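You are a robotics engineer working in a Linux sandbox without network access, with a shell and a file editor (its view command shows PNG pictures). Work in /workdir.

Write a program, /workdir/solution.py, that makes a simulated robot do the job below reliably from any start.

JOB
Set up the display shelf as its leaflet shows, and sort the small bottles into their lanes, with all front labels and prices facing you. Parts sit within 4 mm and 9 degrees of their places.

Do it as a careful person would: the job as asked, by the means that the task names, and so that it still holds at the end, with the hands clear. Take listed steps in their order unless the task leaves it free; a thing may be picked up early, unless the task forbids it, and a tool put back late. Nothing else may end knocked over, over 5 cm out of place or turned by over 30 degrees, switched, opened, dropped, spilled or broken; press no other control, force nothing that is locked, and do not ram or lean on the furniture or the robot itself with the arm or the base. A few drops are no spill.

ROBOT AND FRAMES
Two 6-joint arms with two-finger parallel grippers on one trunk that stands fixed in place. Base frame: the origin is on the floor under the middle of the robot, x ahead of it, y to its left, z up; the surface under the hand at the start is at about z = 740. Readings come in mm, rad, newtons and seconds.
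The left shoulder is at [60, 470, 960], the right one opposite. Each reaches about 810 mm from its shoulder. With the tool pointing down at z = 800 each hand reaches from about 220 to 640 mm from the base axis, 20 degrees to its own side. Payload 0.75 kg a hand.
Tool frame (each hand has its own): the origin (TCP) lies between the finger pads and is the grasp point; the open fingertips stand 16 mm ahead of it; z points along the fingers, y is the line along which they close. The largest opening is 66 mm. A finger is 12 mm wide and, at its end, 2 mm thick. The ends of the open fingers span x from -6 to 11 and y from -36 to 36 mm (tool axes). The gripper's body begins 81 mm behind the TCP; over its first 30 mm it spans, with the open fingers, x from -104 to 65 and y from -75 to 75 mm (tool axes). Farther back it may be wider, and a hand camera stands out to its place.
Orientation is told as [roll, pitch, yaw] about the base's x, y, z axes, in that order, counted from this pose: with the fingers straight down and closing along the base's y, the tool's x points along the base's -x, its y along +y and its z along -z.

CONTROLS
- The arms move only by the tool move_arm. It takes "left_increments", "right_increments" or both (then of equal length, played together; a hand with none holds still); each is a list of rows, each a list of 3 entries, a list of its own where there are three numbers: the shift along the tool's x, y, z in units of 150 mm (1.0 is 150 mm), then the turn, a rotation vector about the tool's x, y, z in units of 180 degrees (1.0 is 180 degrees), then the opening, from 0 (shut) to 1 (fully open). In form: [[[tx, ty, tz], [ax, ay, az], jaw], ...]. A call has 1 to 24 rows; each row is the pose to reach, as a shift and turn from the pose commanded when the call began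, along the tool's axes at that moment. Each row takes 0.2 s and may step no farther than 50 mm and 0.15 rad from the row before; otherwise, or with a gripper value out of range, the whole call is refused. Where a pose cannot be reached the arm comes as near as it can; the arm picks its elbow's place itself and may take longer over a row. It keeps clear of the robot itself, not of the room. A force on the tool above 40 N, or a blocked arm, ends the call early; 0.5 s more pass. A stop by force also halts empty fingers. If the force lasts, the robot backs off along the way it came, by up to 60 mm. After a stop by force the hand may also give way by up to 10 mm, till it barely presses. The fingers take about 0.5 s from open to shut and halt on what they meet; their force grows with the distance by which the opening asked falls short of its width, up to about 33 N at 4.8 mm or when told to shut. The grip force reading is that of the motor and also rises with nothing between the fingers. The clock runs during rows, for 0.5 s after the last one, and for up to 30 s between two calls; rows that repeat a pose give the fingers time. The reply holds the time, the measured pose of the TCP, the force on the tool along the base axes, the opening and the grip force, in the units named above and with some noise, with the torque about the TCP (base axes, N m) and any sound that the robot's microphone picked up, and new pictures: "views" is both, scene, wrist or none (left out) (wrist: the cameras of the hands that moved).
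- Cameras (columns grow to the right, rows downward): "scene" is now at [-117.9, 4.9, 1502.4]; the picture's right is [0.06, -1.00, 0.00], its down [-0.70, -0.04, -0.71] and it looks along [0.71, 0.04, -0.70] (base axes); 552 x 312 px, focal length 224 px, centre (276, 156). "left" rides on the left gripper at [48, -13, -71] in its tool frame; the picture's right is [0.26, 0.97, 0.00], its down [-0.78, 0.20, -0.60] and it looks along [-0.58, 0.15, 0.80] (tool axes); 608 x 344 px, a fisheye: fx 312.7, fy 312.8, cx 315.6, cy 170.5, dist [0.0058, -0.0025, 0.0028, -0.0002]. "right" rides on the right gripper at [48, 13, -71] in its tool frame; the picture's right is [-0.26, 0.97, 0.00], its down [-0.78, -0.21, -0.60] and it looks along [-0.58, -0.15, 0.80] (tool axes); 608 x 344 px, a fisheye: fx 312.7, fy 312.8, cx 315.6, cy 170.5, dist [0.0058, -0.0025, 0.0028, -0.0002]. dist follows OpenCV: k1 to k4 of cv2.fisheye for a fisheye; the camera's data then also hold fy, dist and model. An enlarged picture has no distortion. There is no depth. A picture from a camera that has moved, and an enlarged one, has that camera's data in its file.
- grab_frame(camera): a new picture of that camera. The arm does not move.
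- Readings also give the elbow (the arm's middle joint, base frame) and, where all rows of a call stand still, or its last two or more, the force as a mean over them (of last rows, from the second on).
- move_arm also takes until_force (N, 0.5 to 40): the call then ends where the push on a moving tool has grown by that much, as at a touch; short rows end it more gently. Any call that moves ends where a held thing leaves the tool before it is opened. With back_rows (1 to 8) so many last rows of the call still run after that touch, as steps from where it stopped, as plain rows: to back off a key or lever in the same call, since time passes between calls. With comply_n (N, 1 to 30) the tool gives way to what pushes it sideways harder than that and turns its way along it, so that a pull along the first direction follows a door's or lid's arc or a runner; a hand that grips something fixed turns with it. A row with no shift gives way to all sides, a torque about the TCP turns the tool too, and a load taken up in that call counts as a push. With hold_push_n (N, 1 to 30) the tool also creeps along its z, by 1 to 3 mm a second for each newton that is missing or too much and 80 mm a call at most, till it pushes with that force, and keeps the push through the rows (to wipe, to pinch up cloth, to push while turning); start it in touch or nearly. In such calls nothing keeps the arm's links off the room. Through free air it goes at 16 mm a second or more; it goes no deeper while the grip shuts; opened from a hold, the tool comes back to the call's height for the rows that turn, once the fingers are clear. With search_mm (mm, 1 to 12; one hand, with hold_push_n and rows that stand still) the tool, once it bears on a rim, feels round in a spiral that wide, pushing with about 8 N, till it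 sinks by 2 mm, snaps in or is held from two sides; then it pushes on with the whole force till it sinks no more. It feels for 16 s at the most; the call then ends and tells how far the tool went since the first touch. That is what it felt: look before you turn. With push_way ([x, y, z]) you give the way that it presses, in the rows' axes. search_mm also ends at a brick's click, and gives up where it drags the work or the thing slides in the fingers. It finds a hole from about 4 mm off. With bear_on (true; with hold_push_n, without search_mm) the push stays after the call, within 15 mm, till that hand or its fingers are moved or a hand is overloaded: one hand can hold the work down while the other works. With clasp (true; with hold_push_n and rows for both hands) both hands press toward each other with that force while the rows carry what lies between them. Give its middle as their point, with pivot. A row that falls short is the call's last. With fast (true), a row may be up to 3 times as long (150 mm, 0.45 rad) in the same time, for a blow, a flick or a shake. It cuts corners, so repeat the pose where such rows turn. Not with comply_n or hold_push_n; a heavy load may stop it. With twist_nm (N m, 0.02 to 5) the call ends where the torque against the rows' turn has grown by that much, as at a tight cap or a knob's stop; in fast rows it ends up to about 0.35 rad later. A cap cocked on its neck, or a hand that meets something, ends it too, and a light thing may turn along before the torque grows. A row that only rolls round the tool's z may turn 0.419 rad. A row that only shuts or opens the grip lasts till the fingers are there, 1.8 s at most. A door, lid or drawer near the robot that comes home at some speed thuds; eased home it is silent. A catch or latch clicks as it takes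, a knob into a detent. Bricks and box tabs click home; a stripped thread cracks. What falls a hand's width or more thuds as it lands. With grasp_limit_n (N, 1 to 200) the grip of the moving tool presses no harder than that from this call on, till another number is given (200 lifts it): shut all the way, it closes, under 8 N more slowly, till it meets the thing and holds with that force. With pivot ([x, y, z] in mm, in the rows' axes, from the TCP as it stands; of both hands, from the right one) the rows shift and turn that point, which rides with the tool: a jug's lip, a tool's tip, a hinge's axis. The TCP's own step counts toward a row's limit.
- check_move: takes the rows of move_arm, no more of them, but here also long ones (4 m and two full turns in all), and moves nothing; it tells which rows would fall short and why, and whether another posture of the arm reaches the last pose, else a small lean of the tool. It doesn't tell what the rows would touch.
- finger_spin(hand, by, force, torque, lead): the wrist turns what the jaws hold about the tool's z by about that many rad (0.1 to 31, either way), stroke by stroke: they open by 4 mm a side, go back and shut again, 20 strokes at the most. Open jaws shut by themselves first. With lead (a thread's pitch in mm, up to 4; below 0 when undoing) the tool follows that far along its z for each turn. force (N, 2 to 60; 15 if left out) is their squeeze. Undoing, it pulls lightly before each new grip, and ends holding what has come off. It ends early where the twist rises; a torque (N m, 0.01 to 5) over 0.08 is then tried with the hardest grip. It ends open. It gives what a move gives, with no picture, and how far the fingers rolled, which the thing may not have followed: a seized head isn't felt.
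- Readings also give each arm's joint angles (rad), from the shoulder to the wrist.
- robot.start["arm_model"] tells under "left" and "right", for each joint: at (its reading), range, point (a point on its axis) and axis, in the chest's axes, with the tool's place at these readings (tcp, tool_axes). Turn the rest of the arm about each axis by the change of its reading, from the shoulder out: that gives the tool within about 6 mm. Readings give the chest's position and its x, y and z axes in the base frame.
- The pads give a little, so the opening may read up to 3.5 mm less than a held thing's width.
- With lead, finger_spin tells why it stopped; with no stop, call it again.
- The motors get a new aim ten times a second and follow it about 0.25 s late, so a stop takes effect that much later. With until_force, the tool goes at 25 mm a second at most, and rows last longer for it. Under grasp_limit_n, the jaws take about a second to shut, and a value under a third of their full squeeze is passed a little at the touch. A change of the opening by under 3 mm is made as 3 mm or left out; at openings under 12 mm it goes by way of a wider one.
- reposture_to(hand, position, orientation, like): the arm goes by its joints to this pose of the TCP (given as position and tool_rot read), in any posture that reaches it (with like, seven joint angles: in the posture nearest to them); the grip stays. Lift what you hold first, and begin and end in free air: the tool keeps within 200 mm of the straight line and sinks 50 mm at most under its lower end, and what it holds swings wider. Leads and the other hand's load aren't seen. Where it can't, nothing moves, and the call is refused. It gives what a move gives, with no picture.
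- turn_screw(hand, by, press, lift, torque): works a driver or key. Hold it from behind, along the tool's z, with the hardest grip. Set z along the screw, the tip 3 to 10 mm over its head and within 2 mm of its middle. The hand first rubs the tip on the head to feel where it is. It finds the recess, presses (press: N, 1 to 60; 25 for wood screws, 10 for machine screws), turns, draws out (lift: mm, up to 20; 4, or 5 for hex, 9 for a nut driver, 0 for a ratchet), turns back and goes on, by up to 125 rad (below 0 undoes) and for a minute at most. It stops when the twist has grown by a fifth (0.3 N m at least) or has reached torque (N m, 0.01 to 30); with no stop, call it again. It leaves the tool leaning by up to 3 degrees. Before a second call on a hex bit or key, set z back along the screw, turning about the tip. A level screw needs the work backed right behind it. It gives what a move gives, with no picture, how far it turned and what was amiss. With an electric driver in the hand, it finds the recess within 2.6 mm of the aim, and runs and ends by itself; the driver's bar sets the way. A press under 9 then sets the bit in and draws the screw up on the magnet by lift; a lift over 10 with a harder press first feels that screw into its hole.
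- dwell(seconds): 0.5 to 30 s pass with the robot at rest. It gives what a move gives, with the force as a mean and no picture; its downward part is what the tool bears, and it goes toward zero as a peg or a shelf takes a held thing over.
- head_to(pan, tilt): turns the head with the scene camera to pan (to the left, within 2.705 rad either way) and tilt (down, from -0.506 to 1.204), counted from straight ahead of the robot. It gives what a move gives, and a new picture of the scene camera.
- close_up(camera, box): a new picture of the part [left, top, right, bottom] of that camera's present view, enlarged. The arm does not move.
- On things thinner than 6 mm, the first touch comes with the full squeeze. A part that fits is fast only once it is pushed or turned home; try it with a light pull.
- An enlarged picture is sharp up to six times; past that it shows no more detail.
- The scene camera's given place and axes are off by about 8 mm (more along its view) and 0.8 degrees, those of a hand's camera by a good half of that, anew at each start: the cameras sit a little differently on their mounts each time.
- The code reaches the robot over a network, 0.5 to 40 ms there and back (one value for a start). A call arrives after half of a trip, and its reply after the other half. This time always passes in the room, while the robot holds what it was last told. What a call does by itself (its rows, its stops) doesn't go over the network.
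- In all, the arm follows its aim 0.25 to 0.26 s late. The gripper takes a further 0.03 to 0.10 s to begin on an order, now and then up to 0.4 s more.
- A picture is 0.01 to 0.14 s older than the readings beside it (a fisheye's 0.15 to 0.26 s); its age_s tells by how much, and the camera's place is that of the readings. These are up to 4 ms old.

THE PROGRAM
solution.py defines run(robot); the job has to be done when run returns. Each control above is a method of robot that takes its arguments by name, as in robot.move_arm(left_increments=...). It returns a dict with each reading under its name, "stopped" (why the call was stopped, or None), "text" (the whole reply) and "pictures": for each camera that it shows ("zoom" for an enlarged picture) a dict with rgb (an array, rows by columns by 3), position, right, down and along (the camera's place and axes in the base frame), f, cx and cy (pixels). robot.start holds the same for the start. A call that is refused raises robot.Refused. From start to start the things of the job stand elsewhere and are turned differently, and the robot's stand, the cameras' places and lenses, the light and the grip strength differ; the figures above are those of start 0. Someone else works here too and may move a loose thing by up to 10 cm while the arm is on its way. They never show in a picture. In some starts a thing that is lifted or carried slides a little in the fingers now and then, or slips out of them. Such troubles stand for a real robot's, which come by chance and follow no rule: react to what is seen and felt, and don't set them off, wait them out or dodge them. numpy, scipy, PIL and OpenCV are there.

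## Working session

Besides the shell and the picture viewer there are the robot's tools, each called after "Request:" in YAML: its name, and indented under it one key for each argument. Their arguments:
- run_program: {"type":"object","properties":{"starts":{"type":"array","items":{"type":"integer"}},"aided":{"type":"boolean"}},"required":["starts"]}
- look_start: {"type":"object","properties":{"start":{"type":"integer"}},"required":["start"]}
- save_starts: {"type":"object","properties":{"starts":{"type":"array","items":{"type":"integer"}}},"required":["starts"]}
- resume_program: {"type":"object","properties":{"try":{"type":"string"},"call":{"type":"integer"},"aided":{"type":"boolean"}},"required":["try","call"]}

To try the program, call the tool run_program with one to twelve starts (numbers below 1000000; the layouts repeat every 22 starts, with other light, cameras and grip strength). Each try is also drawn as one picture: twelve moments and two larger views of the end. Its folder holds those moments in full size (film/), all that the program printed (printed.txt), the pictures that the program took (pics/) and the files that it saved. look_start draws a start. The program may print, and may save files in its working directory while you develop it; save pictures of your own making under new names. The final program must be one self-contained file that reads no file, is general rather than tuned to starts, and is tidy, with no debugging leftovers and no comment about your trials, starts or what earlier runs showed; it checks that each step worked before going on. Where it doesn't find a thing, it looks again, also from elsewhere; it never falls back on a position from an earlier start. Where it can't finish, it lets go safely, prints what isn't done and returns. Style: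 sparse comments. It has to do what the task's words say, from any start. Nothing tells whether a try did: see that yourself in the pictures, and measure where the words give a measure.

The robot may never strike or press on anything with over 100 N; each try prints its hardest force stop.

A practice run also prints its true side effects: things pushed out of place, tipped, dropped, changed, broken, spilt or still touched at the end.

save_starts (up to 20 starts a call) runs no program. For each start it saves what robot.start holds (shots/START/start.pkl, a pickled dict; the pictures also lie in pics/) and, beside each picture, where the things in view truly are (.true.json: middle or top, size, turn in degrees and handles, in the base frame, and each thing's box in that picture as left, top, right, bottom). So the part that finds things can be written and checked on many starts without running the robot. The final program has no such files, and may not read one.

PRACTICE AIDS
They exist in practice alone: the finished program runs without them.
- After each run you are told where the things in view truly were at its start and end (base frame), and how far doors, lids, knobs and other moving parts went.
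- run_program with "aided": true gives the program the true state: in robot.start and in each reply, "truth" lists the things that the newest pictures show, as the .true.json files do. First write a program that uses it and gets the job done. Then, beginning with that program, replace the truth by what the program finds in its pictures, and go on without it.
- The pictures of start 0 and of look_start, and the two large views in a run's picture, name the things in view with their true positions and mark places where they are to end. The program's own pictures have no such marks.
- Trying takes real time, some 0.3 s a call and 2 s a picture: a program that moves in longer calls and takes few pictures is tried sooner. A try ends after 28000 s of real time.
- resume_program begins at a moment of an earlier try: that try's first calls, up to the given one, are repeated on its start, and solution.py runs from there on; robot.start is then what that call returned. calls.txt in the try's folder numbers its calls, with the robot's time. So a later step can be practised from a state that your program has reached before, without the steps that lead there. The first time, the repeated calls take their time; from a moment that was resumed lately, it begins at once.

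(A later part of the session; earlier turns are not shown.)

```bash
cd /workdir; ls; wc -l src/*.py dev/*.py; cat build.sh
```

```text
all.txt
build.sh
crop.py
dev
f.png
m.png
m1.png
m66.png
m74.png
m76.png
m79.png
m83.png
m87.png
mont.py
pics
runs
shots
solution.py
src
start0
   260 src/a_geom.py
   140 src/b_models.py
    34 src/b_products.py
   259 src/c_vision.py
    48 src/c_wide.py
   196 src/d_kin.py
   169 src/e_plan.py
   255 src/f_site.py
   362 src/g_job.py
    66 dev/b_models_param.py
    32 dev/ba.py
    22 dev/ba_shelf.py
    31 dev/base0.py
    30 dev/bp.py
    59 dev/c_wide_colour.py
    26 dev/cal_finger.py
    21 dev/cal_shelf.py
    39 dev/calib.py
    77 dev/debug.py
     9 dev/ed.py
    54 dev/exp1.py
    28 dev/exp2.py
     5 dev/exp3.py
    39 dev/fake.py
    20 dev/lib.py
     5 dev/setd.py
    17 dev/snap.py
    37 dev/t1.py
    11 dev/t10.py
    32 dev/t11.py
    27 dev/t12.py
    10 dev/t13.py
    25 dev/t14.py
    20 dev/t15.py
    16 dev/t16.py
    24 dev/t17.py
    10 dev/t2.py
    18 dev/t3.py
    14 dev/t4.py
    10 dev/t5.py
    10 dev/t6.py
    14 dev/t7.py
    11 dev/t8.py
    13 dev/t9.py
    16 dev/truth.py
  2621 total
#!/bin/bash
# build.sh [extra files...]  -> solution.py
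cd /workdir; cat src/[a-y]_*.py "$@" > solution.py; python3 -c "import ast;ast.parse(open('solution.py').read())"; wc -l solution.py
```

```bash
cd /workdir; cat src/a_geom.py src/b_models.py src/b_products.py
```

```text
"""Sets up the display shelf: dividers, front guard, price tickets, then the bottles lane by lane.

Solid models of all things are fitted to the edges in enlarged pictures. The fits feed one joint
estimate of the things, the cameras and the arms' errors, on which every move is planned and checked.
Units are mm and rad; poses are 4 x 4 matrices.
"""
import functools
import itertools
import time
from dataclasses import dataclass

import cv2
import numpy as np
from scipy.ndimage import distance_transform_edt
from scipy.optimize import linear_sum_assignment
from scipy.sparse.csgraph import dijkstra
from scipy.spatial.transform import Rotation

DEG = np.pi / 180
TABLE_Z = 740.0
inv = np.linalg.inv
norm = np.linalg.norm


class Trouble(Exception):
    """A step did not work."""


# ---------------------------------------------------------------- poses

def pose(x=0.0, y=0.0, z=0.0, turn=(0.0, 0.0, 0.0)):
    T = np.eye(4)
    T[:3, :3] = cv2.Rodrigues(np.array(turn, float))[0]
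    T[:3, 3] = x, y, z
    return T


def about(axis, angle):
    return pose(turn=np.eye(3)["xyz".index(axis)] * angle)


def twist(d):
    return pose(*d[:3], turn=d[3:])


def turn_of(T):
    return Rotation.from_matrix(T[..., :3, :3]).as_rotvec()


def yaw_of(T):
    return np.arctan2(T[..., 1, 0] - T[..., 0, 1], T[..., 0, 0] + T[..., 1, 1])


def lean_of(T):
    return np.arccos(np.clip(T[2, 2], -1, 1))


def apply(T, points):
    return np.asarray(points) @ T[:3, :3].T + T[:3, 3]


def unit(v):
    return v / np.maximum(norm(v, axis=-1, keepdims=True), 1e-9)


def adjoint(T):
    A = np.zeros((6, 6))
    A[:3, :3] = A[3:, 3:] = T[:3, :3]
    A[:3, 3:] = np.cross(T[:3, 3], T[:3, :3], axis=0)
    return A


def between(A, B, shares):
    poses = np.tile(A, (len(shares), 1, 1))
    poses[:, :3, :3] = A[:3, :3] @ Rotation.from_rotvec(np.outer(shares, turn_of(inv(A) @ B))).as_matrix()
    poses[:, :3, 3] += np.outer(shares, B[:3, 3] - A[:3, 3])
    return poses


def apart(A, B):
    """The distance and the angle between poses."""
    cosine = ((A[..., :3, :3] * B[..., :3, :3]).sum((-1, -2)) - 1) / 2
    return norm(A[..., :3, 3] - B[..., :3, 3], axis=-1), np.arccos(np.clip(cosine, -1, 1))


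# ---------------------------------------------------------------- joint estimate

class Belief:
    """An error-state Kalman filter over a tree of frames."""

    def __init__(self):
        self.cov = np.zeros((0, 0))
        self.frames = []

    def add(self, frame, sigma):
        first = len(self.cov)
        self.cov = np.pad(self.cov, (0, len(sigma)))
        self.cov[first:, first:] = np.diag(np.square(sigma))
        self.frames.append(frame)
        return slice(first, len(self.cov))

    def save(self):
        return self.cov.copy(), [(frame, frame.local, frame.parent) for frame in self.frames]

    def restore(self, saved):
        self.cov, self.frames = saved[0].copy(), [frame for frame, _, _ in saved[1]]
        for frame, local, parent in saved[1]:
            frame.local, frame.parent = local, parent

    def shift(self, step):
        for frame in self.frames:
            frame.nudge(step[frame.span])

    def basis(self, rows):
        """The state's directions, of unit prior variance, that these rows can tell apart."""
        cross = self.cov @ rows.T
        values, vectors = np.linalg.eigh(rows @ cross)
        keep = values > 1e-6
        return cross @ vectors[:, keep] / np.sqrt(values[keep])

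    def observe(self, rows, misses, sigma):
        cross = self.cov @ rows.T
        gain = cross @ inv(rows @ cross + np.diag(np.square(sigma)))
        self.cov -= gain @ cross.T
        self.cov = (self.cov + self.cov.T) / 2
        self.shift(gain @ misses)


def spread(x, y, z, roll, pitch, yaw):
    """Standard deviations of a pose, from mm and degrees."""
    return np.array([x, y, z, roll * DEG, pitch * DEG, yaw * DEG])


class Frame:
    """An uncertain pose, relative to a parent frame or to the room."""

    def __init__(self, belief, local, sigma, parent=None, shape=None, name=""):
        self.belief, self.local, self.parent, self.shape, self.name = belief, local, parent, shape, name
        self.span = belief.add(self, sigma)

    @property
    def T(self):
        return self.local if self.parent is None else self.parent.T @ self.local

    def jacobian(self):
        J = np.zeros((6, len(self.belief.cov))) if self.parent is None else self.parent.jacobian()
        J[:, self.span] += adjoint(self.T)
        return J

    def nudge(self, step):
        self.local = self.local @ twist(step)

    def loosen(self, sigma, centre=np.eye(4)):
        A = adjoint(centre)
        self.belief.cov[self.span, self.span] += A @ np.diag(np.square(sigma)) @ A.T

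    def reset(self, local, sigma, parent=None):
        self.local, self.parent = local, parent
        self.belief.cov[self.span] = self.belief.cov[:, self.span] = 0
        self.loosen(sigma)

    def spin(self, angle):
        A, cov = adjoint(about("z", -angle)), self.belief.cov
        self.local = self.local @ about("z", angle)
        cov[self.span] = A @ cov[self.span]
        cov[:, self.span] = cov[:, self.span] @ A.T

    def rows_against(self, other):
        """How this frame's pose, relative to another and in its own axes, follows from the state."""
        return adjoint(inv(self.T)) @ (self.jacobian() - (0 if other is None else other.jacobian()))

    def pin(self, other, local, sigma):
        """Takes in that this frame stands at a pose relative to another, as a slot or a floor makes it."""
        miss = inv(self.T) @ (local if other is None else other.T @ local)
        self.belief.observe(self.rows_against(other), np.r_[miss[:3, 3], turn_of(miss)], sigma)


# ---------------------------------------------------------------- solids

class Shape:
    """Convex solids and their edges, lofted through stacks of polygons: (rings, colour) pairs.

    A loft without a colour is a rough one: it only hides what lies behind it. Labels have crisp edges and
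    lettering has none; both are (from, to: degrees round from the front, low, high, colour). Slack is how
    far the real edges may be off.
    """

    def __init__(self, *lofts, labels=(), lettering=(), slack=0.15):
        self.lofts, self.solids, self.patches, self.slack = lofts, [], [*labels, *lettering], slack
        edges, painted, boxes = [], [], []
        for rings, colour in lofts:
            rings = np.array(rings, float)
            ahead, mid = np.roll(rings, -1, 1), rings.mean(1)
            lid = unit(np.cross(rings - mid[:, None], ahead - mid[:, None]).sum(1))
            sense = np.sign(lid[0] @ (mid[-1] - mid[0]))
            lid *= sense
            side = sense * unit(np.cross(ahead[1:] - rings[:-1], rings[1:] - ahead[:-1]))
            for k, normals in enumerate(side):
                corners = rings[k:k + 2].reshape(-1, 3)
                normals = np.vstack([normals, -lid[k], lid[k + 1]])
                self.solids.append((normals, (corners @ normals.T).max(0), colour))
                boxes.append(list(itertools.product(*zip(corners.min(0), corners.max(0)))))
            ends = np.ones_like(side[:1])
            faces = np.vstack([-lid[0] * ends, side, lid[-1] * ends])
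            edges.append(np.vstack([np.stack([rings, ahead, faces[:-1], faces[1:]], 2),
                                    np.stack([rings[:-1], rings[1:], side, np.roll(side, 1, 1)], 2)]).reshape(-1, 4, 3))
            painted += [colour is not None] * len(edges[-1])
        edges = np.vstack(edges)
        self.boxes = np.array(boxes)
        self.low, self.high = self.boxes.min((0, 1)), self.boxes.max((0, 1))
        self.corners = np.array(list(itertools.product(*zip(self.low, self.high))))
        most = max(len(offsets) for _, offsets, _ in self.solids)
        self.planes = np.stack([np.resize(np.c_[normals, offsets], (most, 4)) for normals, offsets, _ in self.solids], 1)
        wire = np.vstack([edges[:, 0]] + [np.linspace(a, b, int(norm(b - a) / 6) + 2) for a, b in edges[:, :2]])
        self.wire = wire[np.unique(wire // 8, axis=0, return_index=True)[1]]
        self.edges = np.vstack([edges[painted]] + [self.border(*label[:4]) for label in labels])
        self.creases = ((self.edges[:, 2] * self.edges[:, 3]).sum(1) < 0.6) | (np.arange(len(self.edges)) >= sum(painted))

    def border(self, first, last, low, high):
        bearings = np.linspace(first, last, (last - first) // 15 + 2) * DEG
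        out = np.c_[-np.cos(bearings), -np.sin(bearings), 0 * bearings]
        out, hubs = np.vstack([out, out[::-1]]), np.repeat([(0, 0, low), (0, 0, high)], len(out), 0)
        probes = hubs + np.arange(0.1, 40, 0.2)[:, None, None] * out
        points = hubs + out * 0.2 * (self.distance(probes.reshape(-1, 3)) < 0).reshape(-1, len(out), 1).sum(0)
        return np.stack([points, np.roll(points, -1, 0), out, out], 1)

    def printed(self, points, ground):
        """The colours at points of the surface."""
        colours, bearing = np.tile(np.float32(ground), (len(points), 1)), np.arctan2(-points[:, 1], -points[:, 0]) / DEG
        for first, last, low, high, ink in self.patches:
            colours[((bearing - first) % 360 < last - first) & (points[:, 2] > low) & (points[:, 2] < high)] = ink
        return colours

    def distance(self, points):
        """How far the points are from the surface, at the least."""
        planes = self.planes.astype(np.float32)
        return (planes[..., :3] @ points.T.astype(np.float32) - planes[..., 3:]).max(0).min(0)


def rect(x0, x1, y0, y1, z):
    return [(x0, y0, z), (x1, y0, z), (x1, y1, z), (x0, y1, z)]


def block(x0, x1, y0, y1, z0, z1, colour=None, bevel=None):
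    """A box; bevel gives the top's insets on its four sides and the height of the slope."""
    if bevel is None:
        return [rect(x0, x1, y0, y1, z0), rect(x0, x1, y0, y1, z1)], colour
    a, b, c, d, height = bevel
    return [rect(x0, x1, y0, y1, z0), rect(x0, x1, y0, y1, z1 - height),
            rect(x0 + a, x1 - b, y0 + c, y1 - d, z1)], colour


def moved(lofts, x, y, z=0.0):
    return [(np.array(rings) + (x, y, z), colour) for rings, colour in lofts]


def paired(axis, *lofts):
    mirror = np.where(np.arange(3) == "xyz".index(axis), -1, 1)
    return list(lofts) + [(np.array(rings) * mirror, colour) for rings, colour in lofts]



# ---------------------------------------------------------------- models of the things
# A thing's own axes: origin under its middle, front toward -x, y to the left, z up.
# The shelf's origin lies on the table under the middle of the guard's slot.

WOOD, CARD, SLATE, WHITE = (150, 116, 86), (146, 112, 80), (84, 92, 106), (228, 224, 222)
GREY, GLASS, RED, BLACK = (150, 150, 152), (196, 200, 206), (196, 44, 42), (4, 4, 4)
TEAL, AMBER, MINT, SOOT = (20, 120, 130), (225, 150, 20), (180, 220, 200), (62, 70, 64)
CREAM, STEEL, PURPLE, GREEN, BROWN = (240, 212, 175), (80, 92, 94), (135, 80, 190), (105, 130, 55), (85, 62, 48)

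LANE, DECK, STAND_FLOOR, SLOT_DEPTH = 78.0, 16.6, 8.1, 12.0
LANES = LANE * np.array([1.5, 0.5, -0.5, -1.5])
TICKET_X, DIVIDER_X, BOTTLE_XS = -25.0, 86.8, (134.7, 86.8, 38.9)
FINGER_X = 3.6
DOWN = about("y", np.pi)


def pocket(x, y, width, length, floor, colour):
    """A slot along y with a lead-in; width and length are halves of its inside."""
    top, wall, bevel = floor + SLOT_DEPTH - 0.1, 3.15, 1.25
    return moved(paired("x", block(width, width + wall, -length - wall, length + wall, floor, top, colour,
                                   (bevel, 0, 0, 0, 3)))
                 + paired("y", block(-width, width, length, length + wall, floor, top, colour, (0, 0, bevel, 0, 3))),
                 x, y)


def shelf_shape():
    lofts = [block(-34.6, 173.3, -167.4, 167.4, 1.1, DECK, SLATE), block(168.1, 171.6, -154.1, 154.1, DECK, 51.1, SLATE)]
    lofts += paired("y", block(9.2, 171.6, 154.1, 157.8, DECK, 51.1, SLATE),
                    block(-2.5, 2.5, 162.0, 166.2, DECK, 42.5, WHITE, (0, 0, 1.85, 0, 3)),
                    *paired("x", block(2.5, 9.1, 154.0, 166.2, DECK, 42.5, WHITE, (1.85, 0, 0, 0, 3))))
    lofts += paired("x", block(2.5, 5.65, -154.0, 154.0, DECK, 24.5, WHITE, (1.4, 0, 0, 0, 2.5)))
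    for y in LANES:
        lofts += pocket(TICKET_X, y, 2.45, 32.55, DECK, WHITE)
        right, left = (-154.1 if y < -LANE else y - 36.55), (154.1 if y > LANE else y + 36.55)
        bevel = (0, 0, 1.4 * (y > -LANE), 1.4 * (y < LANE), 2.5)
        lofts += [block(x0, x1, right, left, DECK, 28.5, WHITE, bevel) for x0, x1 in ((6.1, 15.1), (158.8, 168.1))]
    return Shape(*lofts)


def stand_shape(depth, width, kinds, slots):
    lofts = [block(-depth, depth, -width, width, 0, STAND_FLOOR, GREY)]
    for x, y in slots:
        lofts += pocket(x, y, 3.0, kinds[0].shape.high[1] + 1, STAND_FLOOR, GREY)
    return Shape(*lofts, slack=0.3)


def tray_shape(depth=81.0, width=134.0, height=24.0):
    return Shape(block(-depth, depth, -width, width, 0, 4, CARD),
                 *paired("x", block(depth - 3, depth, -width, width, 0, height, CARD)),
                 *paired("y", block(-depth, depth, width - 3, width, 0, height, CARD)), slack=1.0)


def slab(length, height, low_radius, top_radius, colour):
    outline = []
    for k, radius in enumerate((low_radius, low_radius, top_radius, top_radius)):
        y, z = (length / 2 - radius) * (1, -1, -1, 1)[k], (radius, height - radius)[k > 1]
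        for angle in -np.pi / 2 * (k + np.linspace(0, 1, 2 + int(radius ** 0.6))):
            outline.append((y + radius * np.cos(angle), z + radius * np.sin(angle)))
    return [[(x, y, z) for y, z in outline] for x in (-2, 2)], colour


def turned(colour, *sections):
    """A loft through sections: (z, radius) or (z, half depth, half width, y of the middle, squareness)."""
    angles = np.arange(20) * np.pi / 10
    rings = []
    for z, depth, *rest in sections:
        width, middle, power = rest or (depth, 0, 2)
        x, y = np.cos(angles), np.sin(angles)
        size = (np.abs(x) ** power + np.abs(y) ** power) ** (-1 / power)
        rings.append(np.c_[depth * x * size, middle + width * y * size, np.full(len(x), z)])
    return rings, colour


@functools.lru_cache(maxsize=64)
def finger_shape(opening):
    y = opening / 2
    tip, waist = rect(-1.4, 8.7, y - 0.1, y + 0.9, 15.8), rect(-16.0, 17.05, y + 3.9, y + 20.05, -26.05)
    root = [waist, rect(-27, 32, y + 6, y + 26, -44), rect(-29, 34, y + 7, y + 30, -54), rect(-22, 28, y + 7, y + 30, -76)]
    return Shape(*paired("y", ([tip, waist], BLACK), (root, None)))


PALM = Shape(block(-24, 26, -78, 78, -102, -74), block(-36, 36, -36, 36, -225, -102), block(36, 66, -28, 28, -100, -66),
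             ([rect(-116, -58, -24, 24, -102), rect(-116, -30, -24, 24, -124), rect(-80, -30, -24, 24, -148)], None))
LINK = Shape(block(-45, 45, -40, 40, -35, 335))
PLATFORM = Shape(block(-300, 130, -600, 600, 0, 895))
SHELF, TRAY = shelf_shape(), tray_shape()
LEAFLET_PAGE = pose(z=6) @ about("y", 28.5 * DEG)
PLAN_LANES, PLAN_ROWS = (-62.5, -88, -113.5, -139), (36, 51.5, 67)
LEAFLET = Shape((apply(LEAFLET_PAGE, block(0, 2, -210, 210, 0, 297)[0]), WHITE),
                (apply(LEAFLET_PAGE, block(-0.2, 0, -155, -46, 12, 80)[0]), (70, 70, 76)), slack=1.5)


@dataclass(eq=False)
class Kind:
    """A sort of part: how it looks and how it may be held."""
    name: str
    shape: Shape
    grasps: np.ndarray
    costs: np.ndarray
    thickness: float
    mass: float
    reversible: bool = False
    cap: np.ndarray = None

    @property
    def round(self):
        return abs(self.shape.high[0] - self.shape.high[1]) < 1


def plate(name, shape, mass, offsets, depths, leans=(0,), reversible=False):
    """Plates are pinched from the top edge; a lean out of their plane is a last resort for reach."""
    grasps, costs = [], []
    for offset, depth, tilt, spin, lean in itertools.product(offsets, depths, range(-70, 71, 10), (-90, 90), leans):
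        grasps.append(pose(0, offset, shape.high[2] - depth) @ about("y", lean * DEG) @ about("x", tilt * DEG)
                      @ about("z", spin * DEG) @ DOWN @ pose(-FINGER_X, 0, -7))
        costs.append((offset / 70) ** 2 + (tilt / 55) ** 2 + abs(lean) / 3 + (max(depths) - depth) / 6)
    return Kind(name, shape, np.array(grasps), np.array(costs), 4.0, mass, reversible)


def bottle(name, cap, thickness, lofts, labels, lettering, spins=range(0, 360, 15)):
    """Bottles are held by the cap, whose middle is given, with the tool spun round it and tilted."""
    grasps, costs = [], []
    for spin, tilt in itertools.product(spins, (-35, -20, 0, 15, 28, 38, 46, 54, 62, 70)):
        grasps.append(pose(*cap) @ about("z", spin * DEG) @ about("y", -tilt * DEG) @ DOWN @ pose(-FINGER_X, 0, -7))
        costs.append((tilt / 50) ** 2)
    shape = Shape(*lofts, labels=labels, lettering=lettering, slack=0.4)
    return Kind(name, shape, np.array(grasps), np.array(costs), thickness, 0.22, cap=np.array(cap, float))


DIVIDER = plate("divider", Shape(slab(160, 55, 2, 14.5, RED)), 0.04, (-50, -25, 0, 25, 50), (12, 24), reversible=True)
GUARD = plate("front guard", Shape(slab(322, 40, 0.5, 0.5, GLASS)), 0.06, np.arange(-4, 5) * 34, (9, 15),
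              range(-24, 25, 4), reversible=True)
TICKETS = [plate(name + " ticket", Shape(slab(64, 46, 0.5, 0.5, colour)), 0.015, (-18, 0, 18), (11, 18))
           for name, colour in (("toilet cleaner", (35, 115, 120)), ("bathroom cleaner", (205, 140, 40)),
                                ("bleach", (150, 205, 155)), ("floor cleaner", (225, 212, 188)))]
STANDS = {"divider stand": (44.8, 95.3, [DIVIDER] * 3, [(-34, 0), (0, 0), (34, 0)]),
          "ticket stand": (44.6, 94.9, TICKETS, list(itertools.product((-24, 24), (-48, 48)))),
          "guard stand": (25.0, 174.4, [GUARD], [(0, 0)])}

BOTTLES = [
    bottle(
        "toilet cleaner", (0, 8.8, 140), 24,
        [turned(TEAL, (0, 16.1, 25.4, 0, 3.5), (5, 18.3, 28, 0, 3.5), (50, 18.7, 29.2, 0, 3.5), (93, 18.9, 28.8, 0, 3.5),
                (116, 15.6, 19.6, 11.1, 2.6), (130, 12.3, 14.3, 14.1, 2.3), (134.6, 9, 9, 9.6, 2)),
         turned(CREAM, (134.6, 12.2, 12.2, 8.8, 2), (145.5, 12.2, 12.2, 8.8, 2)),
         turned(CREAM, (145.5, 11, 11, 8.8, 2), (153, 8.3, 8.9, 7.6, 2), (168, 4, 4.6, -8, 2))],
        [(-41, 52, 22.5, 89, (215, 190, 145)), (131, 229, 10.5, 87, (215, 190, 145))], [],
        spins=[a + b for a in (90, 270) for b in range(-45, 46, 15)]),
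    bottle(
        "bathroom cleaner", (0, 0, 158), 28,
        [turned(AMBER, (0, 15.6, 27.6, 0, 3.7), (5, 18.5, 29.3, 0, 3.7), (31.7, 16.5, 27.2, 0, 3.7),
                (112.8, 17, 26.8, 0, 3.7), (122.9, 18.5, 28.5, 0, 3.7), (136, 18.1, 28, 0, 3.7), (143, 17.3, 20, 0, 2.6),
                (147.7, 13)),
         turned(STEEL, (147.7, 14.7), (170, 13))],
        [(-56, 56, 25, 85, SOOT), (-56, 56, 85, 115, (185, 210, 180)), (127, 233, 26, 109, SOOT)],
        [(-45, 45, 64, 79, (120, 125, 120)), (139, 221, 33, 50, (190, 185, 180))]),
    bottle(
        "bleach", (0, 0, 174), 25.5,
        [turned(MINT, (0, 20.2), (5, 23.1), (79.5, 23.1), (97.1, 17.8), (109.4, 17.7), (120.8, 23.5), (142.6, 23.2),
                (152, 19.2), (163.6, 11.2)),
         turned(PURPLE, (163.6, 12.8), (186, 12.8))],
        [(0, 360, 21.5, 73, BROWN)],
        [(-38, 38, 52.5, 60, (165, 150, 135)), (-24, 24, 27, 31.5, (100, 110, 85)), (61, 116, 39, 65, (215, 210, 200)),
         (68, 109, 45.5, 61, (135, 130, 125)), (133, 176, 28, 67, (112, 94, 80)), (182, 218, 28, 67, (112, 94, 80)),
         (241, 286, 29, 66, (112, 94, 80))]),
    bottle(
        "floor cleaner", (0, 3.8, 161), 24,
        [turned(WHITE, (0, 14.2, 25.9, 0, 4.7), (7, 20.2, 31.5, 0, 4.7), (126, 20.3, 32.5, 0, 4.7),
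                (141, 18.2, 26.8, 1.8, 4.7), (148, 14.6, 14.7, 3.5, 2), (152.2, 9.7, 9.7, 3.8, 2)),
         turned(GREEN, (152.2, 12, 12, 3.8, 2), (171, 12, 12, 3.8, 2))],
        [(-52, 23, 82.5, 108, (105, 125, 65))], [(29, 52, 47, 108, (125, 122, 115)), (128, 151, 47, 108, (125, 122, 115))])]
STOCK = [DIVIDER] * 3 + [GUARD] + TICKETS + BOTTLES * 3
```

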